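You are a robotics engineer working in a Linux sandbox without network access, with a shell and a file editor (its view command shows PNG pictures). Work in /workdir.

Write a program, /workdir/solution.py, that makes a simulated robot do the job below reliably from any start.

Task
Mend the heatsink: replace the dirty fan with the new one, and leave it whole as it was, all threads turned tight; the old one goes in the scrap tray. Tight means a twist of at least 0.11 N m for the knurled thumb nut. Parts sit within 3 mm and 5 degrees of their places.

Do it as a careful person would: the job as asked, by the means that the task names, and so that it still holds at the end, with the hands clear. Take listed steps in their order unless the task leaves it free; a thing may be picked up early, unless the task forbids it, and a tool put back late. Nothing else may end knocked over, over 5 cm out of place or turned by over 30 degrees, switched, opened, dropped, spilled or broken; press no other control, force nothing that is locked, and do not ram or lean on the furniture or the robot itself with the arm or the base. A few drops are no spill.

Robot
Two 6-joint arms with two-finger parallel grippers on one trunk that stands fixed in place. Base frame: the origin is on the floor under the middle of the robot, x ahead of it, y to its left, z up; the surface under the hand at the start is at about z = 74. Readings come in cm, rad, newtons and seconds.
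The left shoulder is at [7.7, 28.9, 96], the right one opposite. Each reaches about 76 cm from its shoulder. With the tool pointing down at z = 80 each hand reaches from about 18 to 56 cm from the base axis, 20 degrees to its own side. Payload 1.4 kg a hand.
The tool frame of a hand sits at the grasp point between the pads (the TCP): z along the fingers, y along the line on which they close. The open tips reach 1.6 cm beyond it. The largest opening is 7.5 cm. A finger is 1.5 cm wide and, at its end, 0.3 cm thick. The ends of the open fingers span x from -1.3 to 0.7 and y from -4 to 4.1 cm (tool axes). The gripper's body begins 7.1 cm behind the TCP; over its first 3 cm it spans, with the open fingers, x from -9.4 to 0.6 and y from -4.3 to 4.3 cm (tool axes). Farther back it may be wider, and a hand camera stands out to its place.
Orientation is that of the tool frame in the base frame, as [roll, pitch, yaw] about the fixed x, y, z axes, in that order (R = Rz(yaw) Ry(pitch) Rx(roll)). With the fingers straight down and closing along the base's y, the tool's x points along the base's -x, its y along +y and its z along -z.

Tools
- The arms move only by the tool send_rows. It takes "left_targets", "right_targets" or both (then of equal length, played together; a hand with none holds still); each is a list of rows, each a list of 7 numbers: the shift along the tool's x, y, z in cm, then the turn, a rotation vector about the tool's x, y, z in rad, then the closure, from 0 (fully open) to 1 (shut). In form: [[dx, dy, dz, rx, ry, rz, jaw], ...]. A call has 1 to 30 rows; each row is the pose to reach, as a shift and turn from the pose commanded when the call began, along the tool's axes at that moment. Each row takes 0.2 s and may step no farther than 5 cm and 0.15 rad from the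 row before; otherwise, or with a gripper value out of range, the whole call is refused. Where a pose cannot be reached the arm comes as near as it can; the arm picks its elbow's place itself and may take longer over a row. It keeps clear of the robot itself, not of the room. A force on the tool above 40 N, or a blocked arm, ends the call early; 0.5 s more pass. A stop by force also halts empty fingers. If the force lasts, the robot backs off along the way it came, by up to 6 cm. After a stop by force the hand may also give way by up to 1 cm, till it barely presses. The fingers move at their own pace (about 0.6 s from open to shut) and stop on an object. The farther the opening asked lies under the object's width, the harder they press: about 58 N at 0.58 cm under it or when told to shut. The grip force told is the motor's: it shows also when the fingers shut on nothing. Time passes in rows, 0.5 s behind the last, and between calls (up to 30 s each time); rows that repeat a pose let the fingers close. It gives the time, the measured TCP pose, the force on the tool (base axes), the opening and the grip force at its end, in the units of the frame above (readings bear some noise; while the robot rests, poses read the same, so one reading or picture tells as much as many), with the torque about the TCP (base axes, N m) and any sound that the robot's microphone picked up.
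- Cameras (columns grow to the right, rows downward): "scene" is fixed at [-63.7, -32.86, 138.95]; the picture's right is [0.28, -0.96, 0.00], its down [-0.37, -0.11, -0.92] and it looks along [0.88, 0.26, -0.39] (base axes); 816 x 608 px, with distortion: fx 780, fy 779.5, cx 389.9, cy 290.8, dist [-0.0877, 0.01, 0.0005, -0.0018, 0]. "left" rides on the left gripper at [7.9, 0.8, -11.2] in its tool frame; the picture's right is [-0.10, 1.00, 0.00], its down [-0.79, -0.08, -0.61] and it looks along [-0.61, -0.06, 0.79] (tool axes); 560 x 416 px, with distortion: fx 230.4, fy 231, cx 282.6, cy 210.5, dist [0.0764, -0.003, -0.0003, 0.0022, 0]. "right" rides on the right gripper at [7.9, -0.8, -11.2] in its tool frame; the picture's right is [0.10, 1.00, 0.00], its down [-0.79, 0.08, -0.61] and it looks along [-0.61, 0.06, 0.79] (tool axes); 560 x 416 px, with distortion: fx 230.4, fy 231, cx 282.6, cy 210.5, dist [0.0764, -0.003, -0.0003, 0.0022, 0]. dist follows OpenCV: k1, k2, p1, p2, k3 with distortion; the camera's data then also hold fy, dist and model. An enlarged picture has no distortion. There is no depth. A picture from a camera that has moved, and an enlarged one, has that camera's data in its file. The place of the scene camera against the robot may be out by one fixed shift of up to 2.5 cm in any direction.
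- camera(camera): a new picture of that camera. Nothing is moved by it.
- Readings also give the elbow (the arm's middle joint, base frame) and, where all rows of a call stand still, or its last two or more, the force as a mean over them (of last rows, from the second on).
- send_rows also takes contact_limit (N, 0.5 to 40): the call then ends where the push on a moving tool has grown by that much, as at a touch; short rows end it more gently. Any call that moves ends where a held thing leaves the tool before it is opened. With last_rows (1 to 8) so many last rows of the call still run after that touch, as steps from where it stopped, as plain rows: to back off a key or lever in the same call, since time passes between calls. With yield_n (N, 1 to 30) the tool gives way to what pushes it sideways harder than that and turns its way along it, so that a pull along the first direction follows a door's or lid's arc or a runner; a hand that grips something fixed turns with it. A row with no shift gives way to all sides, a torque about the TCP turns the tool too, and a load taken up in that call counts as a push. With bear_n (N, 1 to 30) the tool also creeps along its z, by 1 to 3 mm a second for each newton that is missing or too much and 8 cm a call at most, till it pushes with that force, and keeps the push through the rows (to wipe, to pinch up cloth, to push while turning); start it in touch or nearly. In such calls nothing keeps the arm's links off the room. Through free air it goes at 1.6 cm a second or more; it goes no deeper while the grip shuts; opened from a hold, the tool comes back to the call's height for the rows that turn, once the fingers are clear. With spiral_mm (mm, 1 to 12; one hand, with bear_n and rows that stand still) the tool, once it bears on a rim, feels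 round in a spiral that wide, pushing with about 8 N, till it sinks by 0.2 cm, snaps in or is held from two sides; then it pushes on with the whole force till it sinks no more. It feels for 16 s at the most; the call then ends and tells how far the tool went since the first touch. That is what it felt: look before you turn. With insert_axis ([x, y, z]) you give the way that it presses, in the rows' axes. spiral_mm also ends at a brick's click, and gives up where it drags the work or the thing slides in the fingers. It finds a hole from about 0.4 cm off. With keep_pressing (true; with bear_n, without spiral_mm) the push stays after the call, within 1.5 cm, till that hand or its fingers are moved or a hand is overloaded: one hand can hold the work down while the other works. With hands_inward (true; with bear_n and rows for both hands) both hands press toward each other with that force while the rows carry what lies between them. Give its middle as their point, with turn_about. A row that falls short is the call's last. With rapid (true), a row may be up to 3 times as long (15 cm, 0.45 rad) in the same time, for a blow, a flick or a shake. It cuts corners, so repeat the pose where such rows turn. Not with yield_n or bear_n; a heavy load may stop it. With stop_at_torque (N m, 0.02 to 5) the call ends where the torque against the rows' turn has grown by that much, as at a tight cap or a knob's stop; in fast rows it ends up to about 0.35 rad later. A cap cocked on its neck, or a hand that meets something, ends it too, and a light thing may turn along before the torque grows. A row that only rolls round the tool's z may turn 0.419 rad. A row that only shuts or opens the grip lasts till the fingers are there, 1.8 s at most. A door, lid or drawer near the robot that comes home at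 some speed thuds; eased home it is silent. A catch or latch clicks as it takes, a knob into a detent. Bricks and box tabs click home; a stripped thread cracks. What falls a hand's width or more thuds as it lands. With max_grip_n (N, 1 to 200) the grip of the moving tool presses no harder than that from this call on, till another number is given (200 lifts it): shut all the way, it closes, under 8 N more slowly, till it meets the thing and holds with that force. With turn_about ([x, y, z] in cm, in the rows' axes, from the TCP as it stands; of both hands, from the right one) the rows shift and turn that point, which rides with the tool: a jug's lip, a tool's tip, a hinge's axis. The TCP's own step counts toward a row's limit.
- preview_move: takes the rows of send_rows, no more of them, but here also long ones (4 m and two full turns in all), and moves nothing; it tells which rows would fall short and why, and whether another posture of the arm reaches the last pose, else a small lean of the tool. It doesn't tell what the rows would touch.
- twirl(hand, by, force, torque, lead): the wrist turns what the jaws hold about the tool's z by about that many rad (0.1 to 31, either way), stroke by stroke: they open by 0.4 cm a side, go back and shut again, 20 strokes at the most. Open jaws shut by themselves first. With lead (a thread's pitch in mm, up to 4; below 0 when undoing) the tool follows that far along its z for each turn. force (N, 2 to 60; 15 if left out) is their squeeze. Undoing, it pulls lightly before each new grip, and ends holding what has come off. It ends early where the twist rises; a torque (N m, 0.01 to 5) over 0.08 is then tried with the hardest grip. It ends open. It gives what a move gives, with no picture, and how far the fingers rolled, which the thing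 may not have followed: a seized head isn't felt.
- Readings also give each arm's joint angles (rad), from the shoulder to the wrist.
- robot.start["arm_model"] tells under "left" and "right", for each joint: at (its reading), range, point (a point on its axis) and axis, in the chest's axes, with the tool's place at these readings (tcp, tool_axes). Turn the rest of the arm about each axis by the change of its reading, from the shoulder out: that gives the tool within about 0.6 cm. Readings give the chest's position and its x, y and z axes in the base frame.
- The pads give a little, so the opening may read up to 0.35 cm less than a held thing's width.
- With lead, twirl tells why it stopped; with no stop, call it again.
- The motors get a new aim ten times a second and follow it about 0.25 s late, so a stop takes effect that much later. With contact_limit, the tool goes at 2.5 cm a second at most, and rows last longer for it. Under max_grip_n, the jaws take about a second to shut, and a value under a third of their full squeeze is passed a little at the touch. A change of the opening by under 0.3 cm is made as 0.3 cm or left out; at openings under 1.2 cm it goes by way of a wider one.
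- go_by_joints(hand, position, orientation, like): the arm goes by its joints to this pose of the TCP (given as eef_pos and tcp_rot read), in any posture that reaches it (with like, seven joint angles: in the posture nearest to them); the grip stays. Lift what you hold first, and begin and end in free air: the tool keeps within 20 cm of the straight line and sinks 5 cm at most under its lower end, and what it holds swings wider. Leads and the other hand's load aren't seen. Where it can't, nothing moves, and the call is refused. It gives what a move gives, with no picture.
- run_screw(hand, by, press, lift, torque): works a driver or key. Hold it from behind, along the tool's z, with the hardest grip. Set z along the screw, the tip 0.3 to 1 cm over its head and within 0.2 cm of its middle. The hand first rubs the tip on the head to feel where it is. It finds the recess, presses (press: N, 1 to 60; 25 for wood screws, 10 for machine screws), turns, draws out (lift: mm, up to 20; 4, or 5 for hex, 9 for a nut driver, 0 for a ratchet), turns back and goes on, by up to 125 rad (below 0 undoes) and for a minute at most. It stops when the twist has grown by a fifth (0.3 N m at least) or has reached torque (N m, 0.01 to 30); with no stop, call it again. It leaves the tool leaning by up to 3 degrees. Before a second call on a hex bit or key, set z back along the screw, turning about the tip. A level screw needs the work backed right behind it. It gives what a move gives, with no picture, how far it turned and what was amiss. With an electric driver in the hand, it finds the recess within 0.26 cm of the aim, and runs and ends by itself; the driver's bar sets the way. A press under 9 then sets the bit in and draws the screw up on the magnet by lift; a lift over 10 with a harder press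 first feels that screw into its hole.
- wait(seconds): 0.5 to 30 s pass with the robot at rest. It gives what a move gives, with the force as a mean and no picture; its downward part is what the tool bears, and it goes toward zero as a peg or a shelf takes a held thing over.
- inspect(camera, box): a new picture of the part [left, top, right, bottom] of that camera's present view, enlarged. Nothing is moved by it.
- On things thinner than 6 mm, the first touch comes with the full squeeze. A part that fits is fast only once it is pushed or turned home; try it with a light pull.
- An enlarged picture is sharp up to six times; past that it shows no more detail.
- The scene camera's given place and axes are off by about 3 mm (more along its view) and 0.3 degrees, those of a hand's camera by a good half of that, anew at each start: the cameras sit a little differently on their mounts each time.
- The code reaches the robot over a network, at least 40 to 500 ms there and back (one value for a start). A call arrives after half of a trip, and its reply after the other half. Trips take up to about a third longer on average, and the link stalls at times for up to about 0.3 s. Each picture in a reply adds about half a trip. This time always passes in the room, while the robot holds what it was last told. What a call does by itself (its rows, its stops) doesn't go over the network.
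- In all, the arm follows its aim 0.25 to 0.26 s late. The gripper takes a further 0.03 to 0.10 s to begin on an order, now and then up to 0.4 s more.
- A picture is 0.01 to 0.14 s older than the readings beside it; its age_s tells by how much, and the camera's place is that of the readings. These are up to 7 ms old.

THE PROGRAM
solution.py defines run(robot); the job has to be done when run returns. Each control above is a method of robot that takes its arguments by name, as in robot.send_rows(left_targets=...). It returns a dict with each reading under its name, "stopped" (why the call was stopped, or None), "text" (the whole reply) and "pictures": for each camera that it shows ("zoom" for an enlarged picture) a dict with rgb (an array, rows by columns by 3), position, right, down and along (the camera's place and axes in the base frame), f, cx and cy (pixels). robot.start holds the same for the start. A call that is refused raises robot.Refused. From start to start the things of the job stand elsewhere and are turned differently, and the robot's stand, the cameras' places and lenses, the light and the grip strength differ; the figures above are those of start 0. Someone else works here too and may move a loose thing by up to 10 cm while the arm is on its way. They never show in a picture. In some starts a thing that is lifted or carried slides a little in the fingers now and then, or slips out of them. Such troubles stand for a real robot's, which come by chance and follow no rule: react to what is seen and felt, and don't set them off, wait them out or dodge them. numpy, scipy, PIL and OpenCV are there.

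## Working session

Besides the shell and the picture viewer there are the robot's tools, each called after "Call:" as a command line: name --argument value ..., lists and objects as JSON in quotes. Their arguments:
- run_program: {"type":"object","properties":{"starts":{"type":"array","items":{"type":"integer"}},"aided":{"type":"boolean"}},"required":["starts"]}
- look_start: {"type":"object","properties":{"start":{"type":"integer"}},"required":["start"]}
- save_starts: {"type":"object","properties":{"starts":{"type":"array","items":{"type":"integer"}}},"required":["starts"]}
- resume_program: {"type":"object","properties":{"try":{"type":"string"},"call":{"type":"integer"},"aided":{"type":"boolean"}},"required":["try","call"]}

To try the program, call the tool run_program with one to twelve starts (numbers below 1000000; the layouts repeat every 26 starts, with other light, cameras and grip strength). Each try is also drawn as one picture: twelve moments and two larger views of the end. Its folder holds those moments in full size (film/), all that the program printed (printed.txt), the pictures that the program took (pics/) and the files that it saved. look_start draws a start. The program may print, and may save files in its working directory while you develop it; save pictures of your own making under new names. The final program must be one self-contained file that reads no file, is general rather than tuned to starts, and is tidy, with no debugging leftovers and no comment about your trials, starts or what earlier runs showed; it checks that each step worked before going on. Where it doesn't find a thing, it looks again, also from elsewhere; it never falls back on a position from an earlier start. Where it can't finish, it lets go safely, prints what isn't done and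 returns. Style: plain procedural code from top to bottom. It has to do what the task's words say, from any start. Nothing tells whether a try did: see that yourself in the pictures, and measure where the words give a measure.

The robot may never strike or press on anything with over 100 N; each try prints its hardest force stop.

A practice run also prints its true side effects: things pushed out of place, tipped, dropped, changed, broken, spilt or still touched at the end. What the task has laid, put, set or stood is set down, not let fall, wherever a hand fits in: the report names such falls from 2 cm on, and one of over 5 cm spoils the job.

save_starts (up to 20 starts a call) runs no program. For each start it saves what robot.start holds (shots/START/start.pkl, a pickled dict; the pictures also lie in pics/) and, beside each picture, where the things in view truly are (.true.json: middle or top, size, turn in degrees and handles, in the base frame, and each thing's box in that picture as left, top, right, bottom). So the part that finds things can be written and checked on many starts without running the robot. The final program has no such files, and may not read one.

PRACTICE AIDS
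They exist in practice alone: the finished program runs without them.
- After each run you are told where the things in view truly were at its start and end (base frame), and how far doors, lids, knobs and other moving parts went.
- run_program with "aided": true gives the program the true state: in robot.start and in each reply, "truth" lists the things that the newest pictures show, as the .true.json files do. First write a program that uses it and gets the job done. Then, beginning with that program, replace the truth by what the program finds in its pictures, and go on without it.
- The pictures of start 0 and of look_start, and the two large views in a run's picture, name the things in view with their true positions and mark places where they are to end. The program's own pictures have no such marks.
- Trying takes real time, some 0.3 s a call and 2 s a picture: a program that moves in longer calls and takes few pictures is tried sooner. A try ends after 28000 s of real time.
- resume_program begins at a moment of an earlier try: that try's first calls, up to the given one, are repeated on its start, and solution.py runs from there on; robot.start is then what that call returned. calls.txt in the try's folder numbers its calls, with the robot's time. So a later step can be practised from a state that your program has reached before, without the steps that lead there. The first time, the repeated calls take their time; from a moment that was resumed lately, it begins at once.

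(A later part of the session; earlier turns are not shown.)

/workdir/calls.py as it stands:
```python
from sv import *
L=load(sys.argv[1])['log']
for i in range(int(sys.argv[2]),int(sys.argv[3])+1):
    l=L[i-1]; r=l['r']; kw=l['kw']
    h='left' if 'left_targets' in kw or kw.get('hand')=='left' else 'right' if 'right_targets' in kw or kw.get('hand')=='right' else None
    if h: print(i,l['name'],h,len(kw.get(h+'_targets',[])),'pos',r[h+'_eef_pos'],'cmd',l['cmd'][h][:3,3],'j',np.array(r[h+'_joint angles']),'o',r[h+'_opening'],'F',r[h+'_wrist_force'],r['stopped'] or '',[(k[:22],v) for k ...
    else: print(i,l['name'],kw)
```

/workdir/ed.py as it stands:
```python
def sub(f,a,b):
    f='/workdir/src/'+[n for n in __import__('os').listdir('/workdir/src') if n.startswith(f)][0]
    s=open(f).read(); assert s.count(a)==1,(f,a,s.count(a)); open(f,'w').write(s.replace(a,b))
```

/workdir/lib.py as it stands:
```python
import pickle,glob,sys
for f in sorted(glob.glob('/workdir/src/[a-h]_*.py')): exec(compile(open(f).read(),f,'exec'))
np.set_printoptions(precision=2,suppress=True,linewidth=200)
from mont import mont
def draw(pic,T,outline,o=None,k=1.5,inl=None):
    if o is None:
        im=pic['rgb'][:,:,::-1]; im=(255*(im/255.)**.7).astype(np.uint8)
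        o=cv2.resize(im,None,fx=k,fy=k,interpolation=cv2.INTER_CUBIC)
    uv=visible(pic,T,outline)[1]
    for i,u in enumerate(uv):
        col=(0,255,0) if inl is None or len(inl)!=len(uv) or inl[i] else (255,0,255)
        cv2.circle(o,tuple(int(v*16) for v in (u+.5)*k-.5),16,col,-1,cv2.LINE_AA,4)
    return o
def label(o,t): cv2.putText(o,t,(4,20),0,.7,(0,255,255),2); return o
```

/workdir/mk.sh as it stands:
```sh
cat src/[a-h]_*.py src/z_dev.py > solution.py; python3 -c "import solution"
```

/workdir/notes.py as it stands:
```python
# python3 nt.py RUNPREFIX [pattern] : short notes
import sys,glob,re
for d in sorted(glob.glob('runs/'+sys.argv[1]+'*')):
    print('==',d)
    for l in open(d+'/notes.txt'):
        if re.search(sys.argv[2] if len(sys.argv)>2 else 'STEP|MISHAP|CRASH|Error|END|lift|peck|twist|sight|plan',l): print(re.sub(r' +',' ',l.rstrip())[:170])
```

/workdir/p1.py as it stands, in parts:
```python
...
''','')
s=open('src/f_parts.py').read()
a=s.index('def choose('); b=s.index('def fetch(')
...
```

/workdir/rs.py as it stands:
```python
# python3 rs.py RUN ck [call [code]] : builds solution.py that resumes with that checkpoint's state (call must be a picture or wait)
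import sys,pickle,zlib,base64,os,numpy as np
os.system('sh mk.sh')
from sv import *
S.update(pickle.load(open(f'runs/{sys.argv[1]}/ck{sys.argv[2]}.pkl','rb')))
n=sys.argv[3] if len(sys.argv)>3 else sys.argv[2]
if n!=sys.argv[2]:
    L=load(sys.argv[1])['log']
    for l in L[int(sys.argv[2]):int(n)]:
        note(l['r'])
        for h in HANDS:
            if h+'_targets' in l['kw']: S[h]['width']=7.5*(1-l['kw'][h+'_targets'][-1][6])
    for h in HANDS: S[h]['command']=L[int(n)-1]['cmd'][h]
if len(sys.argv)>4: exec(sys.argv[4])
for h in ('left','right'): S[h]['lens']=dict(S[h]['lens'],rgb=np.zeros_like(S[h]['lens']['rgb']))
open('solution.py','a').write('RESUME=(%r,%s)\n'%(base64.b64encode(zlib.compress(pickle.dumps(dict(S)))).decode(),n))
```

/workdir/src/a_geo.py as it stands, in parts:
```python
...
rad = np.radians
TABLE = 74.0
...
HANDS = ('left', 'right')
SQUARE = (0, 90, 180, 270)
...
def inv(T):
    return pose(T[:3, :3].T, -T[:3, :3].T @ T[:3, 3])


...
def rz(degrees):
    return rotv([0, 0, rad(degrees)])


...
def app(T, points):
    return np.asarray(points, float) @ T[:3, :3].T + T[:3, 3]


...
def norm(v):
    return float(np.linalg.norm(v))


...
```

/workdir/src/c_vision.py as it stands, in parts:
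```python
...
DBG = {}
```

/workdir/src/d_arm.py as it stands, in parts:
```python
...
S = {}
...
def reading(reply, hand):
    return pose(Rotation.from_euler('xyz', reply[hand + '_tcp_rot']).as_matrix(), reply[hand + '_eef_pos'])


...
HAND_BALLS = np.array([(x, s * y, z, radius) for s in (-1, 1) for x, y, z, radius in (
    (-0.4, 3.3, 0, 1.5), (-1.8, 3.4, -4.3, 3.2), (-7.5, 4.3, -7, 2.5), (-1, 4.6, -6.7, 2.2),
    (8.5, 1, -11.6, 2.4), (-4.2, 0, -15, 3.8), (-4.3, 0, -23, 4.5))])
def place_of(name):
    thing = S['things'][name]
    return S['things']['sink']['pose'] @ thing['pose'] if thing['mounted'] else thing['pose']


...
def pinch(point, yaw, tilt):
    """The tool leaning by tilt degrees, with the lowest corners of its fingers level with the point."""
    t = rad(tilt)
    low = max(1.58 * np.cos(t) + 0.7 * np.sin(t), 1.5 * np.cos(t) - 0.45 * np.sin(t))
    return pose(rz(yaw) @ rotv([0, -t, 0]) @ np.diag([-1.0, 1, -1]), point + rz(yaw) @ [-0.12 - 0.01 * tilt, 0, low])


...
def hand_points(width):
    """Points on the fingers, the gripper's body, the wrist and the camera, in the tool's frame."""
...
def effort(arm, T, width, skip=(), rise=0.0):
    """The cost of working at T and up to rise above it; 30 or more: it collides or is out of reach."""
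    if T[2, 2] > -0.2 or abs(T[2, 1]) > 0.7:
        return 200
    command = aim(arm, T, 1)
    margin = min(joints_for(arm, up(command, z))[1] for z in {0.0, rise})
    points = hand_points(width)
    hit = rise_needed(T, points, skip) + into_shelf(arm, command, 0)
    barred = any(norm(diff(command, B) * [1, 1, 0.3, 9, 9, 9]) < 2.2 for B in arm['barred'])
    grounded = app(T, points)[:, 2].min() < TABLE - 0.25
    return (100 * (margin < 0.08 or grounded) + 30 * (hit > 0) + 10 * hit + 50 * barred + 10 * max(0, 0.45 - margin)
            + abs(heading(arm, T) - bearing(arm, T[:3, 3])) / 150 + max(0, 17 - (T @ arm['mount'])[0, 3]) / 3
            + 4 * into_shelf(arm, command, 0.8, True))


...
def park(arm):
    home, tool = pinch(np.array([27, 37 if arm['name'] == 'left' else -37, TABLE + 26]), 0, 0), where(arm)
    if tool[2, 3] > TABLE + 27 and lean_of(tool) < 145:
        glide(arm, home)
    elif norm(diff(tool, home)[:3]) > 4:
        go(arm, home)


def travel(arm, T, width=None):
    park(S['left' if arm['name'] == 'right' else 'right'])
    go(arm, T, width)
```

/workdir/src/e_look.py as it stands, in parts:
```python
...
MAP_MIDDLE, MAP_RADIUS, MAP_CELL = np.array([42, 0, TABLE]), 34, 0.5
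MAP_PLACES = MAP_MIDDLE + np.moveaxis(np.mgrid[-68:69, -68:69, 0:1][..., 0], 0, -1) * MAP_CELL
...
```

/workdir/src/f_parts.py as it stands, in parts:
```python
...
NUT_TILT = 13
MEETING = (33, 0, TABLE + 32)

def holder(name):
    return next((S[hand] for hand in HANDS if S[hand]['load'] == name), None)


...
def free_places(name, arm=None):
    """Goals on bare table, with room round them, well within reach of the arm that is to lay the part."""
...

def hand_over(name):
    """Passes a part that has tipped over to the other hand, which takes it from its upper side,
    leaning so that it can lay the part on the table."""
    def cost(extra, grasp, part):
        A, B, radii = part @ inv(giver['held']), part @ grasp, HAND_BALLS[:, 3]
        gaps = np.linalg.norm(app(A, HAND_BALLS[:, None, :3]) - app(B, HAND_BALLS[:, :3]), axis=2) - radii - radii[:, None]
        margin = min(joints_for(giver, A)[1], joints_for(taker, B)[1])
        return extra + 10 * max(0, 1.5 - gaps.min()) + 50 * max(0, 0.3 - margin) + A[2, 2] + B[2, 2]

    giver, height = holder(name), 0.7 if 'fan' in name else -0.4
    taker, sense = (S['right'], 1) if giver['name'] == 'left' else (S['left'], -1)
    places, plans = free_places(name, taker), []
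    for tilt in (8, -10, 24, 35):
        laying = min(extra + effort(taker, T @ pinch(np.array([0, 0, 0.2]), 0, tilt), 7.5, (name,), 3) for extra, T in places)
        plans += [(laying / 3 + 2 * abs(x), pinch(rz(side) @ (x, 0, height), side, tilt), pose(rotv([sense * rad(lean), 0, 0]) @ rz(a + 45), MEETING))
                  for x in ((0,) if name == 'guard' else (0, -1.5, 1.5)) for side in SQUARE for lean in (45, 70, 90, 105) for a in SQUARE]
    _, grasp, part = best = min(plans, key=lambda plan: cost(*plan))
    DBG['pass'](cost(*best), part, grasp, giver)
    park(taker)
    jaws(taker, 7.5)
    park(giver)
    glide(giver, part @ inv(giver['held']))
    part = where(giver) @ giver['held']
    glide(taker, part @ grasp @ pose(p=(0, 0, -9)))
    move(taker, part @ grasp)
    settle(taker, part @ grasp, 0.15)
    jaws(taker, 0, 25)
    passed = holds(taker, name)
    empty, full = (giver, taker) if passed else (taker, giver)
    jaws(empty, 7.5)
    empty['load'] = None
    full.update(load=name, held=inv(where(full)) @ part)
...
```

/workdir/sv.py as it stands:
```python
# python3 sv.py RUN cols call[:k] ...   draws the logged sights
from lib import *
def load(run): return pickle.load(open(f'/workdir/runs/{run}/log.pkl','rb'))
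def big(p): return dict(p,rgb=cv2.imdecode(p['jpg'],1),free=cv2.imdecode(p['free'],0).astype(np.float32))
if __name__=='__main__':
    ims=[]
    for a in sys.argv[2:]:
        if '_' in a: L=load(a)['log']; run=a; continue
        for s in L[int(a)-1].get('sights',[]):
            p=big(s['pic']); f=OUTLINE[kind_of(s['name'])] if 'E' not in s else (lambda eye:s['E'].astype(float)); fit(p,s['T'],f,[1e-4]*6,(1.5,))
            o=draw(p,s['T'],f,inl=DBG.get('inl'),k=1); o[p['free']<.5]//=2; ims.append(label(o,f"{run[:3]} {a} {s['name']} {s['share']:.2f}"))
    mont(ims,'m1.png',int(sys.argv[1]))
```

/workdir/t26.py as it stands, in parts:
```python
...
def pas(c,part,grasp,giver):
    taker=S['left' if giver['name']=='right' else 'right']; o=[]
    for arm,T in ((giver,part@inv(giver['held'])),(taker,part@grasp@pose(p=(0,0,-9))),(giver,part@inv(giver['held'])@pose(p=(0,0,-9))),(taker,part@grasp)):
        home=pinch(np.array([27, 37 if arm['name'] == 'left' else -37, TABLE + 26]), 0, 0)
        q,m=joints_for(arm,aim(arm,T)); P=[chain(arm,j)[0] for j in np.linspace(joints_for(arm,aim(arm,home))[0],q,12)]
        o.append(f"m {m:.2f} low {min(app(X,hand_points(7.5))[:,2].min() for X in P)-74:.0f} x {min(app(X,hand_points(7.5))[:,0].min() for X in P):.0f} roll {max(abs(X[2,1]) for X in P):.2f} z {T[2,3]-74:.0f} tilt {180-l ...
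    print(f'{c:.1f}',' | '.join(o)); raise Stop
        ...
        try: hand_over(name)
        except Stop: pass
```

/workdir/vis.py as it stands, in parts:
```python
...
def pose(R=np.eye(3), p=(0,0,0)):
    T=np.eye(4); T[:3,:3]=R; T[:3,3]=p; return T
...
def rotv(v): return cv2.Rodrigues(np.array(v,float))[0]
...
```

```bash
cd /workdir; cat > e1.py <<'E'
from ed import sub
s=open('src/f_parts.py').read()
a=s.index('def hand_over('); b=s.index('    DBG[\'pass\']')
s=s[:a]+'''def plan_pass(name, giver, taker):
    """A pose of the part in the air, and a grasp from its upper side with which the taker can lay it on the table."""
    def meeting(arm, T):
        return effort(arm, T, 7.5) + effort(arm, T @ STAND_OFF, 7.5)

    def crowding(grasp):
        A, B, radii = app(inv(giver['held']), HAND_BALLS[:, None, :3]), app(grasp, HAND_BALLS[:, :3]), HAND_BALLS[:, 3]
        return 10 * max(0, 1.5 - (np.linalg.norm(A - B, axis=2) - radii - radii[:, None]).min())

    places, grasps = free_places(name, taker), []
    for tilt in (8, -10, 24, 35):
        laying = min(cost + effort(taker, T @ pinch(np.array([0, 0, 0.2]), 0, tilt), 7.5, (name,), 3) for cost, T in places)
        for x in (0,) if name == 'guard' else (0, -1.5, 1.5):
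            grips = [pinch(rz(side) @ (x, 0, 0.7 if 'fan' in name else -0.4), side, tilt) for side in SQUARE]
            grasps += [(laying / 3 + 2 * abs(x) + crowding(grasp), grasp) for grasp in grips]
    toward = 90 if taker['name'] == 'left' else -90
    parts = [pose(rz(toward + turn) @ rotv([0, rad(lean), 0]) @ rz(a), MEETING)
             for turn in (0, -25, 25) for lean in (20, 45, 70, 90, 110, 135) for a in range(0, 360, 45)]
    plan = (100,)
    for giving, part in sorted(((meeting(giver, part @ inv(giver['held'])), part) for part in parts), key=lambda item: item[0]):
        for extra, grasp in grasps:
            if giving + extra < plan[0]:
                plan = min(plan, (giving + extra + meeting(taker, part @ grasp), part, grasp), key=lambda item: item[0])
    DBG['pass'](*plan, giver)
    if plan[0] >= 100:
        raise RuntimeError('the %s cannot be passed on' % name)
    return plan[1:]


def hand_over(name):
    """Turns a part over by passing it to the other hand."""
    giver = holder(name)
    taker = other_arm(giver)
    part, grasp = plan_pass(name, giver, taker)
'''+s[s.index('\n',b)+1:]
s=s.replace("@ pose(p=(0, 0, -9))","@ STAND_OFF").replace("MEETING = (33, 0, TABLE + 32)","MEETING, STAND_OFF = (37, 0, TABLE + 32), pose(p=(0, 0, -6))")
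open('src/f_parts.py','w').write(s)
sub('d',"""def travel(arm, T, width=None):
    park(S['left' if arm['name'] == 'right' else 'right'])
""","""def other_arm(arm):
    return S['left' if arm['name'] == 'right' else 'right']


def travel(arm, T, width=None):
    park(other_arm(arm))
""")
sub('d',"if T[2, 2] > -0.2 or abs(T[2, 1]) > 0.7:","if T[2, 2] > 0.35 or abs(T[2, 1]) > 0.75:")
E
python3 e1.py; sed -i 's/pose(p=(0,0,-9))/STAND_OFF/g; s/except Stop: pass/except Stop: print("      ",round(time.time()-t,1))/' t26.py; python3 t26.py
```

```text
9.1 m 0.32 low 22 x 16 roll 0.78 z 30 tilt 73 | m 0.36 low 20 x 17 roll 0.71 z 31 tilt 96 | m 0.27 low 23 x 16 roll 0.75 z 32 tilt 73 | m 0.48 low 20 x 17 roll 0.71 z 32 tilt 96
       6.7
20.7 m 0.09 low 20 x 17 roll 0.81 z 30 tilt 73 | m 0.23 low 23 x 16 roll 0.78 z 35 tilt 66 | m 0.27 low 21 x 17 roll 0.80 z 32 tilt 73 | m 0.09 low 22 x 16 roll 0.79 z 32 tilt 66
       9.7
3.7 m 0.50 low 18 x 16 roll 0.65 z 30 tilt 92 | m 0.48 low 22 x 17 roll 0.68 z 32 tilt 88 | m 0.42 low 18 x 16 roll 0.66 z 30 tilt 92 | m 0.64 low 22 x 17 roll 0.67 z 32 tilt 88
       6.2
3.7 m 0.51 low 18 x 17 roll 0.66 z 30 tilt 92 | m 0.49 low 22 x 16 roll 0.68 z 32 tilt 88 | m 0.42 low 18 x 17 roll 0.66 z 30 tilt 92 | m 0.65 low 22 x 16 roll 0.68 z 32 tilt 88
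       9.0
1.9 m 0.54 low 23 x 16 roll 0.72 z 32 tilt 64 | m 0.55 low 22 x 16 roll 0.75 z 33 tilt 83 | m 0.46 low 24 x 16 roll 0.71 z 35 tilt 64 | m 0.71 low 22 x 16 roll 0.76 z 32 tilt 83
       8.8
3.8 m 0.58 low 23 x 16 roll 0.72 z 32 tilt 64 | m 0.52 low 22 x 16 roll 0.73 z 33 tilt 83 | m 0.50 low 24 x 16 roll 0.70 z 35 tilt 64 | m 0.67 low 21 x 16 roll 0.73 z 32 tilt 83
       9.7
4.4 m 1.01 low 25 x 16 roll 0.48 z 34 tilt 67 | m 0.58 low 25 x 16 roll 0.45 z 35 tilt 64 | m 0.97 low 25 x 16 roll 0.48 z 37 tilt 67 | m 0.70 low 24 x 16 roll 0.45 z 33 tilt 64
       9.1
4.6 m 1.00 low 25 x 16 roll 0.45 z 34 tilt 67 | m 0.55 low 25 x 16 roll 0.47 z 35 tilt 64 | m 0.99 low 25 x 16 roll 0.45 z 37 tilt 67 | m 0.67 low 24 x 16 roll 0.47 z 33 tilt 64
       9.6Traceback (most recent call last):
  File "/workdir/t26.py", line 14, in <module>
    try: hand_over(name)
         ~~~~~~~~~^^^^^^
  File "/workdir/src/f_parts.py", line 315, in hand_over
    part, grasp = plan_pass(name, giver, taker)
                  ~~~~~~~~~^^^^^^^^^^^^^^^^^^^^
  File "/workdir/src/f_parts.py", line 305, in plan_pass
    DBG['pass'](*plan, giver)
    ~~~~~~~~~~~^^^^^^^^^^^^^^
TypeError: pas() missing 2 required positional arguments: 'grasp' and 'giver'
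```

```bash
cd /workdir; cat > e1.py <<'E'
from ed import sub
sub('f',"for a in SQUARE for side in (0, 180)])","for a in SQUARE\n                for side in ((0, 180) if name == 'dirty fan' else (0,))])")
sub('f',"""    DBG['pass'](*plan, giver)
    if plan[0] >= 100:
        raise RuntimeError('the %s cannot be passed on' % name)
""","""    if plan[0] >= 100:
        raise RuntimeError('the %s cannot be passed on' % name)
    DBG['pass'](*plan, giver)
""")
E
python3 e1.py; python3 rs.py 048_start328 231; cat drop.txt >> solution.py; echo "SEED=2; DROPS=('off guard','off dirty fan','on new fan','on filter','on guard')" >> solution.py; python3 -c "import solution"
```

```text
(no output)
```

Call:
resume_program --try "048_start328" --call 231

```text
start 328: the program ran to its end; ended at 1440 s after 471 calls; force stops 0; side effects: none; picture: runs/058_start328/film.png
truly, at the start (base frame, cm): new fan middle [20.7, -7.3, 75.2], turned -130.0 degrees; dust filter middle [38.2, -1.4, 82.6], turned -135.0 degrees; wire guard middle [38.2, -1.4, 83.4], turned -135.0 degrees; knurled thumb nut middle [38.2, 2.1, 84.1], turned -135.0 degrees; knurled thumb nut middle [38.2, -4.9, 84.1], turned -135.0 degrees; dirty fan middle [38.2, -1.4, 81.0], turned -135.0 degrees; cool scrap top [49.8, 13.1, 74.4], turned -135.0 degrees; ribbed parts rest middle [33.6, -19.4, 74.6], turned -135.0 degrees; copper heatsink middle [38.2, -1.4, 78.9], turned -135.0 degrees; brown parts box lid flap middle [20.5, -24.0, 74.1], turned to 0.0 degrees (shut 90.0, open 0.0); scrap tray middle [49.8, 13.1, 75.7], turned -135.0 degrees; brown parts box lid middle [14.0, -30.6, 74.1], turned to 0.0 degrees (shut 90.0, open 0.0); brown parts box right lid wing middle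 [21.7, -37.9, 74.1], turned to 0.0 degrees (shut 90.0, open 0.0); brown parts box right back ear middle [15.4, -45.7, 74.1], turned to 0.0 degrees (shut 90.0, open 0.0); leaflet middle [69.8, -18.5, 87.3], turned -125.0 degrees
truly, at the end (base frame, cm): new fan middle [38.2, -1.4, 81.0], turned 45.0 degrees; dust filter middle [38.1, -1.4, 82.6], turned 135.0 degrees; wire guard middle [38.2, -1.5, 83.4], turned -45.0 degrees; knurled thumb nut middle [30.8, 6.0, 75.0], turned -168.0 degrees; dirty fan middle [49.8, 13.3, 75.6], turned 126.0 degrees; cool scrap top [49.8, 14.2, 74.4], turned -135.0 degrees; copper heatsink middle [38.2, -1.4, 78.9], turned -135.0 degrees; ribbed parts rest middle [33.6, -19.4, 74.6], turned -135.0 degrees; scrap tray middle [49.8, 14.2, 75.7], turned -135.0 degrees; brown parts box lid flap middle [20.5, -24.0, 74.1], turned to 0.0 degrees (shut 90.0, open 0.0); leaflet middle [70.2, -19.0, 87.3], turned -123.0 degrees; door lever middle [57.3, 58.9, 102.1], turned to -0.0 degrees (shut 0.0, open 40.0); brown parts box lid middle [14.0, -30.6, 74.1], turned to 0.0 degrees (shut 90.0, open 0.0); brown parts box left lid wing middle [6.7, -22.8, 74.1], turned to 0.0 degrees (shut 90.0, open 0.0); brown parts box right lid wing middle [21.7, -37.9, 74.1], turned to 0.0 degrees (shut 90.0, open 0.0); door middle [36.9, 79.3, 99.9], turned to 0.0 degrees (shut 0.0, open 100.0)
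truly, parts that move: brown parts box lid flap turns from 90 (shut) to 0 (open) degrees: 0 at the start, 0 to 0 on the way, 0 at the end; brown parts box lid turns from 90 (shut) to 0 (open) degrees: 0 at the start, 0 to 0 on the way, 0 at the end; brown parts box right lid wing turns from 90 (shut) to 0 (open) degrees: 0 at the start, 0 to 0 on the way, 0 at the end; brown parts box right back ear turns from 90 (shut) to 0 (open) degrees: 0 at the start, 0 to 0 on the way, 0 at the end; door lever turns from 0 (shut) to 40 (open) degrees: -0 at the start, -0 to -0 on the way, -0 at the end; door turns from 0 (shut) to 100 (open) degrees: 0 at the start, 0 to 0 on the way, 0 at the end; brown parts box right side turns from 90 (shut) to 0 (open) degrees: 0 at the start, 0 to 0 on the way, 0 at the end; brown parts box left side turns from 90 (shut) to 0 (open) degrees: 0 at the start, 0 to 0 on the way, 0 at the end
Trying again: test drop
Trying again: the fingers did not close well on the filter
Trying again: test drop
Trying again: test drop
Trying again: test drop
Trying again: the fingers did not close well on the filter
Trying again: test drop
Trying again: the hand is held up
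CRASH SystemError('stop')
```

```bash
cd /workdir; python3 notes.py 058 'STEP|MISHAP|CRASH|Error|END|pass|grasp|plan|hunt.* (0\.[5-9]|1\.0)|held' | head -90
```

```text
== runs/058_start328
[231] STEP lay the guard aside 0 None
[231] plan guard 0.17 right tilt 7 turn 2 goal [0. 0. 9.] 0
[243] grasp [-1.2 0.46 -0.6 ]
[248] MISHAP test drop @ g _drop
[261] hunt guard 0.82 [43.93 2.9 74.69] 16
[261] plan guard 39.22 left tilt 16 turn 18 goal [0. 4. 1.] 0
[261] plan guard 39.22 left tilt 16 turn 18 goal [0. 4. 1.] 0
[282] grasp [-1.9 -0.83 0.82]
[287] sight guard held 0.85 [ 0.45 -0.77 2.17 -0.5 -1.29 -0.62]
[291] STEP lay the filter aside 108 None
[291] plan filter 0.35 right tilt 7 turn 30 goal [ 0. -4. 1.2] 0
[291] plan filter 0.35 right tilt 7 turn 30 goal [ 0. -4. 1.2] 0
[307] grasp [-0.03 1.07 -2.63]
[307] MISHAP the fingers did not close well on the filter @ g set_aside lay fetch
[310] plan filter 0.92 right tilt 7 turn 30 goal [ 0. -4. 1.2] 90
[310] plan filter 0.92 right tilt 7 turn 30 goal [ 0. -4. 1.2] 90
[324] grasp [ 1.02 -0.15 0.53]
[330] sight filter held 0.72 [ 0.46 1.05 0.52 -0.03 -0.33 -0.45]
[334] STEP scrap the dirty fan 169 None
[334] plan dirty fan 0.15 left tilt 7 turn 1 goal [0. 0. 5.8] 0
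[348] grasp [-0.03 0.12 0.02]
[353] MISHAP test drop @ g _drop
[371] hunt dirty fan 0.99 [44.72 4.43 77.8 ] 133
[371] plan dirty fan 42.98 left tilt 128 turn -24 goal [-0. -0. 2.9] -90
[380] grasp [ 1.19 -0.79 0.85]
[385] sight dirty fan held 0.68 [-1.75 5.77 -0.28 -0.22 -0.63 9.44]
[385] sight dirty fan held 0.27 [-1.71 1.66 -0.21 -1.78 0.56 0.46]
[385] sight dirty fan held 0.70 [-1.43 0.69 -0.75 0.3 -0.09 0.44]
[385] sight dirty fan held 0.22 [10.7 -4.79 0.18 -1.86 -0.81 6.54]
[385] sight dirty fan held 0.50 [-14.02 1.14 3.97 -5.51 -7.02 5.76]
[385] sight dirty fan held 0.25 [ 6.17 0.99 0.16 -0.31 1.72 0.29]
[385] sight dirty fan held 0.19 [ 0.17 0.75 0.05 0.05 -0.33 2.15]
[389] STEP mount the new fan 297 None
[389] plan new fan 3.61 right tilt 21 turn -87 goal [0. 0. 5.8] 0
[402] grasp [ 0.41 -0.22 -1.2 ]
[406] MISHAP test drop @ g _drop
[426] hunt new fan 0.85 [ 46.75 -11.32 75.08] 20
[428] plan new fan 1.25 left tilt 7 turn 91 goal [0. 0. 5.8] 0
[428] plan new fan 1.25 left tilt 7 turn 91 goal [0. 0. 5.8] 0
[439] grasp [-0.14 -0.57 0.66]
[445] sight new fan held 0.80 [-1.93 -0.33 0.11 0.06 -0.51 -0.05]
[454] sight new fan held 0.85 [-0.15 0.37 0.18 -0.04 -0.06 -0.01]
[457] sight new fan held 0.78 [ 0.04 -0.31 -0.12 -0.06 0.03 0.09]
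[460] sight new fan held 0.73 [ 0.01 -0.04 0.34 0.09 -0.07 -0.02]
[464] STEP mount the filter 456 None
[464] plan filter 0.35 right tilt 7 turn 2 goal [0. 0. 8.3] 90
[475] grasp [-1. 0.72 -0.54]
[479] MISHAP test drop @ g _drop
[489] hunt filter 0.33 [35.5 0.63 84.82] 152
[496] hunt filter 0.93 [42.93 -8.04 75.18] 168
[496] plan filter 1.01 right tilt 172 turn -75 goal [42.93 -8.04 83.18] -134
[507] grasp [-0.86 0.6 0.31]
[508] pass 5.85 right lean 90 grasp [-0.36 0. 1.33] giver [ 0. 0.31 -1.17]
[523] plan filter 0.10 left tilt 24 turn -14 goal [55. 1. 74.6] -45
[526] sight filter held 0.70 [-0.55 0.06 -1.14 0.21 0.65 0.04]
[530] plan filter 1.99 left tilt 24 turn 91 goal [0. 0. 8.3] 0
[530] plan filter 1.99 left tilt 24 turn 91 goal [0. 0. 8.3] 0
[542] grasp [ 0.79 -0.05 -3.38]
[542] MISHAP the fingers did not close well on the filter @ g mount fetch
[545] plan filter 3.35 right tilt 30 turn 92 goal [0. 0. 8.3] 0
[545] plan filter 3.35 right tilt 30 turn 92 goal [0. 0. 8.3] 0
[560] grasp [-0.15 -0.78 -2.07]
[565] sight filter held 0.61 [-0.68 0.29 0.58 0.22 0.05 -0.27]
[565] sight filter held 0.47 [ 2.33 -2.66 -0.39 -6.26 -6.65 -0.43]
[565] sight filter held 0.27 [-12.24 11.08 0.97 -0.74 0.94 2.74]
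[565] sight filter held 0.15 [-0.15 1.19 2.66 2.32 -0.03 -2.57]
[565] sight filter held 0.25 [-0.27 0.97 -0.56 -1.29 -0.95 0.71]
[565] sight filter held 0.17 [-0.67 -2.53 1.48 -3.8 -3.07 0.34]
[565] sight filter held 0.35 [-10.51 9.47 -2.69 2.3 1.28 -1.07]
[574] sight filter held 0.59 [ 0.04 -0.23 0.01 -0.04 -0.03 -0.01]
[574] sight filter held 0.24 [ 14.95 -13.88 1.07 2.99 -1.14 -6.75]
[574] sight filter held 0.27 [-9.89 9.72 0.45 -0.49 2.21 4.93]
[574] sight filter held 0.18 [ 7.76 -8.89 0.56 -4.5 0.29 7.11]
[574] sight filter held 0.30 [ 3.08 -2.6 1.84 -3.25 -0.94 3.41]
[574] sight filter held 0.15 [ 3.3 -2.78 3.22 -1.3 -2.61 -1.13]
[574] sight filter held 0.40 [ 5.16 15.62 0. 3.57 0.04 -4.37]
[577] sight filter held 0.57 [ 0.35 -0.08 0.19 0.09 0.04 -0.07]
[577] sight filter held 0.46 [ 3.07 -2.73 -0.94 -6.45 -6.72 0.03]
[577] sight filter held 0.25 [-7.36 7.6 2.42 0.34 0.26 -0.25]
[577] sight filter held 0.18 [ 1.76 -1.1 0.57 -4.79 -4.5 0.16]
[577] sight filter held 0.40 [ 4.09 -4.66 -0.04 2.93 0.64 -2.63]
[577] sight filter held 0.20 [-1.93 1.5 0.01 1.4 4.51 2.47]
[577] sight filter held 0.32 [-6.22 5.22 0.03 2.38 1.12 -4.27]
[581] STEP mount the guard 714 None
[581] plan guard 0.25 right tilt 7 turn 2 goal [0. 0. 9.] 0
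[591] grasp [ 0.08 -0.3 -0.4 ]
[595] MISHAP test drop @ g _drop
[609] hunt guard 0.34 [33.9 0.67 84.13] 19
[612] hunt guard 0.88 [45.79 3.76 75.42] 166
```

```bash
cd /workdir; python3 notes.py 058 'STEP|MISHAP|CRASH|Error|END|pass|grasp|plan|label|peck' | tail -22; python3 calls.py 058_start328 300 309 | cut -c1-200;  python3 calls.py 058_start328 534 543 | cut -c1-200; python3 calls.py 058_start328 516 530 | cut -c1-200
```

```text
[595] MISHAP test drop @ g _drop
[612] plan guard 66.74 left tilt 142 turn -5 goal [45.79 3.76 83.42] 51
[617] MISHAP the hand is held up @ g mount find_upright stand fetch settle
[619] plan guard 65.10 left tilt 156 turn -4 goal [45.66 3.55 83.37] 51
[631] grasp [-1.81 -0.17 1.15]
[632] pass 8.66 left lean 90 grasp [ 0.2 -0. 1.26] giver [ 0.01 2.01 -1.26]
[647] plan guard 0.04 right tilt 7 turn 6 goal [ 44. -34. 74.6] 180
[653] plan guard 1.31 right tilt 7 turn 92 goal [0. 0. 9.] 0
[653] plan guard 1.31 right tilt 7 turn 92 goal [0. 0. 9.] 0
[661] grasp [0.25 0.14 0.83]
[673] peck [ 1.05 -0.77 0.31] [-0.09 -0.55 0.05] hover [ 0.46 -0.23 -0.9 ]
[676] peck [ 1.7 -0.62 0.24] [ 0.01 -0.24 0.08] hover [ 0.46 -0.23 -0.9 ]
[679] peck [ 1.31 -0.68 0.36] [-0.4 -0.92 -0.05] hover [ 0.46 -0.23 -0.9 ]
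[682] peck [ 1.33 -0.66 0.41] [-0.57 -1.24 -0.02] hover [ 0.46 -0.23 -0.9 ]
[685] peck [ 1.23 -0.05 0.48] [-0.77 -1.3 0.04] hover [ 0.46 -0.23 -0.9 ]
[695] peck [-1.34 -1.28 -5.31] [ 0.32 -0.27 -0.03] hover [ 0.35 -0.43 -0.49]
[698] peck [-0.55 -1.31 -7.79] [ 0.31 -0.64 -0.21] hover [ 0.35 -0.43 -0.49]
[702] STEP tighten the first nut 962 None
[702] CRASH Traceback (most recent call last):
 def put_on_nut(name): raise SystemError('stop')
SystemError: stop
[702] END 962.16 154.75
300 inspect {'camera': 'right', 'box': [180, 73, 405, 253]}
301 send_rows right 3 pos [37.83, -0.65, 84.85] cmd [37.69 -0.68 85.11] j [ 0.74  0.7   0.    1.39  0.87  1.56 -0.01] o 7.48 F [0.2, -0.4, 0.8]  
302 send_rows right 2 pos [37.58, -0.77, 84.27] cmd [37.67 -0.66 84.53] j [ 0.74  0.71  0.    1.39  0.87  1.56 -0.01] o 7.48 F [-1.0, -0.6, -0.4]  
303 send_rows right 2 pos [37.58, -0.72, 84.37] cmd [37.52 -0.63 84.27] j [ 0.74  0.71  0.    1.39  0.87  1.55 -0.01] o 7.48 F [-1.3, -2.7, -0.6]  
304 send_rows right 2 pos [37.59, -0.52, 84.58] cmd [37.55 -0.5  84.47] j [ 0.74  0.71  0.    1.38  0.88  1.55 -0.01] o 7.48 F [-0.7, -2.1, 0.2]  
305 send_rows right 2 pos [37.62, -0.51, 84.35] cmd [37.58 -0.39 84.59] j [ 0.74  0.71  0.    1.39  0.86  1.55 -0.01] o 7.48 F [1.1, 0.5, 0.4]  
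306 send_rows right 1 pos [37.64, -0.52, 84.31] cmd [37.61 -0.47 84.55] j [ 0.74  0.71  0.    1.39  0.86  1.55 -0.01] o 7.48 F [-1.1, -1.3, 0.8]  
307 send_rows right 1 pos [37.68, -0.55, 84.27] cmd [37.61 -0.47 84.35] j [ 0.74  0.71  0.    1.4   0.86  1.56 -0.01] o 5.94 F [1.5, 0.4, 0.5]  
308 wait {'seconds': 0.5}
309 send_rows right 1 pos [37.63, -0.62, 84.23] cmd [37.61 -0.47 84.35] j [ 0.74  0.71  0.    1.4   0.86  1.55 -0.01] o 7.51 F [0.4, -0.5, -0.4]  
534 send_rows left 8 pos [56.44, 0.24, 77.95] cmd [56.38  0.21 80.61] j [ 0.52  1.19  0.    0.8   0.68  1.46 -0.19] o 7.51 F [0.3, 0.3, 1.5]  
535 inspect {'camera': 'left', 'box': [156, 53, 396, 234]}
536 send_rows left 4 pos [56.5, 0.2, 77.33] cmd [56.45  0.21 77.64] j [ 0.52  1.2   0.    0.8   0.66  1.46 -0.19] o 7.51 F [-4.3, 1.7, -0.8]  
537 send_rows left 2 pos [56.57, 0.19, 76.95] cmd [56.49  0.22 77.01] j [ 0.52  1.22  0.    0.77  0.67  1.46 -0.19] o 7.51 F [-3.4, 1.2, -1.1]  
538 send_rows left 2 pos [56.45, 0.34, 76.7] cmd [56.52  0.3  76.76] j [ 0.51  1.23  0.    0.78  0.67  1.46 -0.19] o 7.51 F [0.3, 0.7, 0.8]  
539 send_rows left 2 pos [56.54, 0.38, 76.67] cmd [56.51  0.43 76.81] j [ 0.51  1.23  0.    0.78  0.67  1.46 -0.19] o 7.51 F [2.1, -1.4, 0.3]  
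540 send_rows left 2 pos [56.44, 0.42, 76.75] cmd [56.6   0.43 77.05] j [ 0.51  1.22  0.    0.79  0.66  1.46 -0.19] o 7.51 F [3.3, -1.5, 0.1]  
541 send_rows left 1 pos [56.57, 0.44, 76.76] cmd [56.62  0.38 77.31] j [ 0.51  1.21  0.    0.81  0.65  1.46 -0.19] o 7.51 F [9.2, -5.1, -1.1]  
542 send_rows left 1 pos [56.63, 0.31, 76.68] cmd [56.62  0.38 76.75] j [ 0.51  1.22  0.    0.81  0.64  1.46 -0.19] o 5.91 F [3.7, -2.3, 1.0]  
543 wait {'seconds': 0.5}
516 send_rows left 2 pos [38.4, 0.79, 106.85] cmd [ 38.39   0.95 106.93] j [0.33 0.35 0.   1.71 0.45 0.34 1.38] o 7.45 F [2.3, -0.1, -0.8]  
517 send_rows left 1 pos [38.3, 0.82, 106.9] cmd [ 38.16   0.84 106.99] j [0.33 0.35 0.   1.71 0.45 0.35 1.39] o 5.94 F [2.1, 1.2, -0.6]  
518 send_rows right 1 pos [37.25, -1.3, 106.83] cmd [ 37.27  -1.28 106.98] j [ 0.46 -0.03  0.    2.52 -1.06  1.01  0.88] o 7.51 F [0.7, -0.1, -0.9]  
519 send_rows right 16 pos [34.25, -6.24, 106.11] cmd [ 37.27  -1.28 106.98] j [ 0.33 -0.21  0.    2.7  -1.07  0.89  0.89] o 7.51 F [1.1, 0.9, 0.2]  
520 send_rows right 30 pos [32.28, -35.32, 99.31] cmd [ 34.09  -6.36 106.16] j [-0.22 -0.01  0.    1.77  1.21  1.51 -0.13] o 7.51 F [-4.6, 0.1, -3.4]  
521 send_rows right 5 pos [28.39, -37.47, 101.52] cmd [ 32.23 -35.52  99.38] j [-0.28  0.01  0.    1.67  1.44  1.57 -0.24] o 7.51 F [-1.0, 1.0, -0.5]  
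522 send_rows left 30 pos [28.97, 37.28, 101.77] cmd [ 38.16   0.84 106.99] j [-0.27  0.    0.    1.67  1.42  1.57 -0.21] o 5.94 F [1.3, 0.4, 0.1]  
523 send_rows left 1 pos [29.01, 37.29, 101.74] cmd [ 28.78  37.39 101.75] j [-0.27  0.    0.    1.67  1.42  1.57 -0.21] o 5.94 F [0.7, -0.3, 0.7]  
524 send_rows left 30 pos [53.19, 4.53, 83.43] cmd [ 28.78  37.39 101.75] j [ 0.48  0.9   0.    1.13  0.67  1.5  -0.13] o 5.94 F [-4.6, 3.0, -0.5]  
525 send_rows left 7 pos [56.4, 0.38, 80.45] cmd [53.11  4.38 83.27] j [ 0.52  1.14  0.    0.81  0.71  1.47 -0.18] o 5.94 F [-2.5, 1.9, 0.3]  
526 inspect {'camera': 'left', 'box': [171, 98, 382, 244]}
527 send_rows left 14 pos [56.48, 0.43, 77.17] cmd [56.29  0.13 80.19] j [ 0.52  1.18  0.    0.86  0.61  1.47 -0.19] o 5.94 F [4.6, -4.7, -0.1]  
528 send_rows left 1 pos [56.5, 0.17, 76.97] cmd [56.36  0.1  76.9 ] j [ 0.52  1.18  0.    0.87  0.59  1.46 -0.19] o 7.51 F [0.0, 0.4, -0.1]  
529 send_rows left 6 pos [56.17, 0.24, 79.22] cmd [56.36  0.1  76.9 ] j [ 0.52  1.15  0.    0.84  0.67  1.46 -0.19] o 7.51 F [-1.5, 1.0, -0.3]  
530 inspect {'camera': 'left', 'box': [157, 53, 392, 231]}
```

View /workdir/runs/058_start328/film.png

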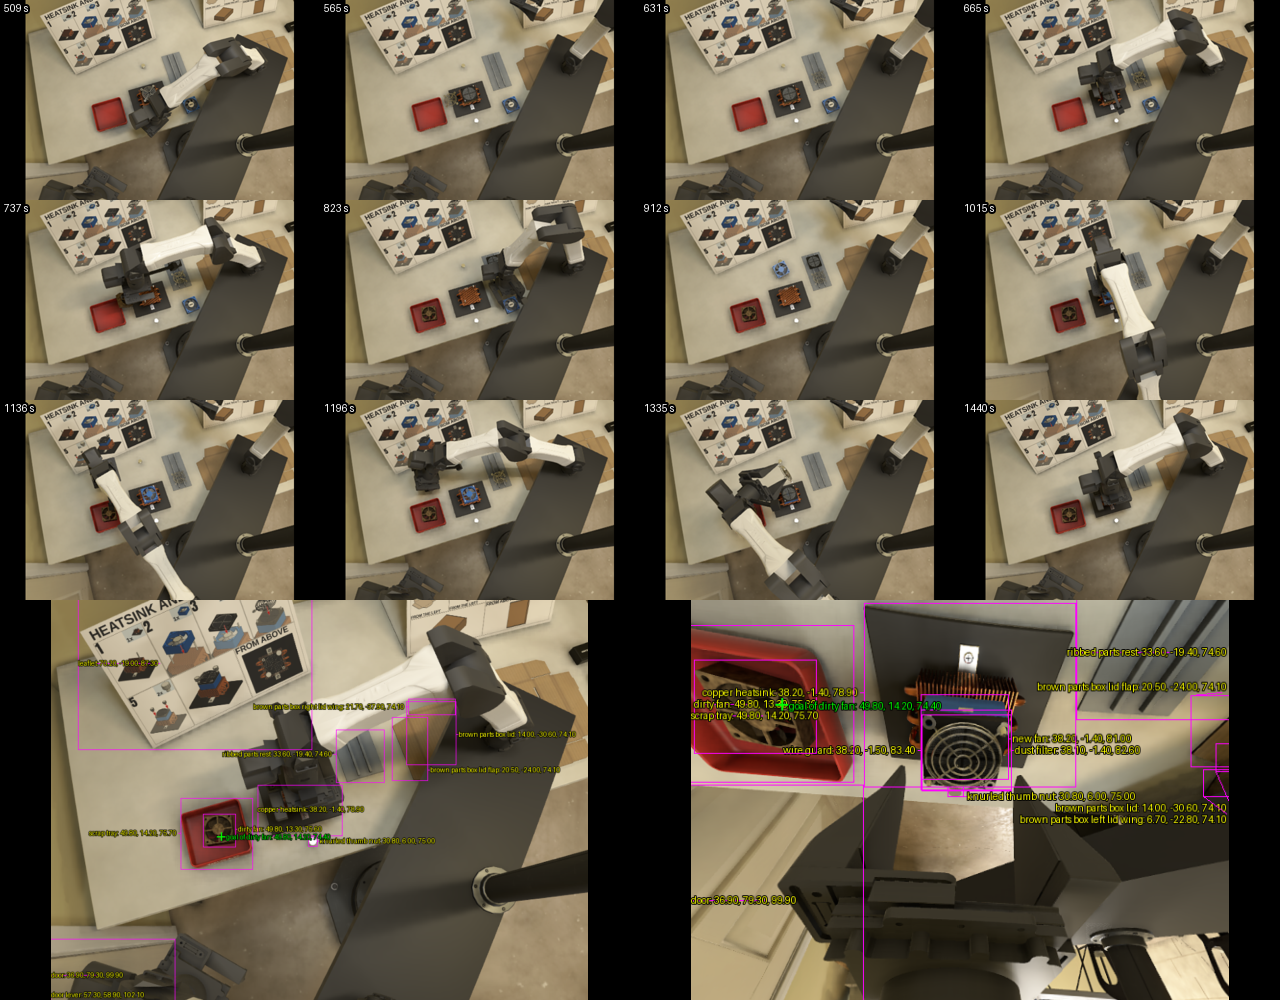

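```bash
cd /workdir; grep label runs/058*/notes.txt runs/048*/notes.txt; cat > t27.py <<'E'
from sv import *
def cells(places): return tuple(np.clip(np.round((places - MAP_PLACES[0,0])[:, :2] / MAP_CELL).astype(int), 0, len(MAP_PLACES)-1).T)
for d in sorted(glob.glob('runs/048_*'))+['runs/058_start328']:
    cks=sorted(glob.glob(d+'/ck*.pkl'),key=lambda f:int(f.split('ck')[1][:-4]))
    S.update(pickle.load(open(cks[3],'rb'))); L=load(d[5:])['log']; out=[]; deep=0
    for i,l in enumerate(L):
        if l.get('name')!='send_rows': continue
        for h in HANDS:
            if h+'_targets' in l['kw']:
                P=app(reading(l['r'],h),hand_points(7.5)); loc=app(inv(place_of('sink')),P)
                back=(abs(loc[:,1])>22)&(P[:,0]>place_of('sink')[0,3])&(P[:,2]<99)
                bad=back&~S['bare'][cells(P)]
                if back.any(): deep=max(deep,abs(loc[back,1]).max())
                if bad.any(): out.append((i+1,h[0],int(abs(loc[bad,1]).max()),int(P[bad,2].min()-74)))
    print(d,round(deep),len(out),out[:3],out[-3:])
E
python3 t27.py
```

```text
runs/058_start328/notes.txt:[428]   label [0.09 0.1  0.09 0.07]
runs/048_start322/notes.txt:[358]   label [0.1  0.39 0.1  0.96]
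runs/048_start323/notes.txt:[354]   label [0.36 0.07 0.88 0.07]
runs/048_start324/notes.txt:[325]   label [0.1  0.96 0.1  0.38]
runs/048_start325/notes.txt:[325]   label [0.08 0.96 0.09 0.38]
runs/048_start326/notes.txt:[319]   label [0.94 0.08 0.39 0.11]
runs/048_start327/notes.txt:[313]   label [0.07 0.92 0.08 0.38]
runs/048_start328/notes.txt:[313]   label [0.94 0.09 0.36 0.09]
runs/048_start330/notes.txt:[314]   label [0.08 0.36 0.08 0.97]
runs/048_start331/notes.txt:[389]   label [0.1  0.36 0.09 0.97]
runs/048_start322 0 0 [] []
runs/048_start323 23 13 [(305, 'r', 22, 12), (308, 'r', 22, 9), (309, 'r', 22, 9)] [(391, 'r', 22, 9), (392, 'r', 22, 11), (393, 'r', 22, 11)]
runs/048_start324 25 0 [] []
runs/048_start325 0 0 [] []
runs/048_start326 0 0 [] []
runs/048_start327 0 0 [] []
runs/048_start328 26 0 [] []
runs/048_start329 24 2 [(428, 'r', 24, 24), (516, 'r', 24, 24)] [(428, 'r', 24, 24), (516, 'r', 24, 24)]
runs/048_start330 22 12 [(269, 'r', 22, 13), (272, 'r', 22, 9), (273, 'r', 22, 9)] [(354, 'r', 22, 10), (355, 'r', 22, 12), (356, 'r', 22, 12)]
runs/048_start331 0 0 [] []
runs/058_start328 40 4 [(648, 'r', 32, 11), (650, 'r', 32, 14), (651, 'r', 32, 8)] [(650, 'r', 32, 14), (651, 'r', 32, 8), (652, 'r', 32, 10)]
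```

```bash
cd /workdir && ls && wc -l src/* && cat mk.sh && ls old
```

```text
G.pkl
ba1.pkl
calls.py
det1.py
drop.txt
e1.py
e2.py
e3.py
e4.py
e5.py
ed.py
fallen.pkl
fl.py
fl2.py
fl3.py
fl4.py
fl5.py
fl6.py
geo0.py
geo1.py
geo2.py
geo3.py
geo4.py
geo5.py
lib.py
m1.png
m2.png
mk.sh
mont.py
notes.py
o0.txt
o1.txt
old
oor.py
p1.py
p2.py
ph.py
pics
plans.py
probeD.pkl
probe_run.txt
pv.py
rs.py
runs
shots
solution.py
src
start0
stop.txt
sv.py
t1.py
t10.py
t11.py
t12.py
t13.py
t14.py
t15.py
t16.py
t17.py
t18.py
t19.py
t2.py
t20.py
t21.py
t22.py
t23.py
t24.py
t25.py
t26.py
t27.py
t3.py
t4.py
t5.py
t6.py
t7.py
t8.py
t9.py
v2.pkl
vis.py
   94 src/a_geo.py
  159 src/b_models.py
  177 src/c_vision.py
  343 src/d_arm.py
  234 src/e_look.py
  479 src/f_parts.py
  199 src/g_nuts.py
   73 src/h_job.py
   63 src/z_dev.py
 1821 total
cat src/[a-h]_*.py src/z_dev.py > solution.py; python3 -c "import solution"
an6.py
an7.py
an8.py
ba1.py
c5
c6
c7
c8
c9
cal1.py
cal10.pkl
cal2.py
cal29.pkl
cal3.pkl
cal3.py
core.py
cv1.py
dev.py
exp.py
exp7.py
fing.py
head.py
kin.py
lg.py
look1.py
plot.py
summ.py
summ2.py
tags.py
vis.py
```

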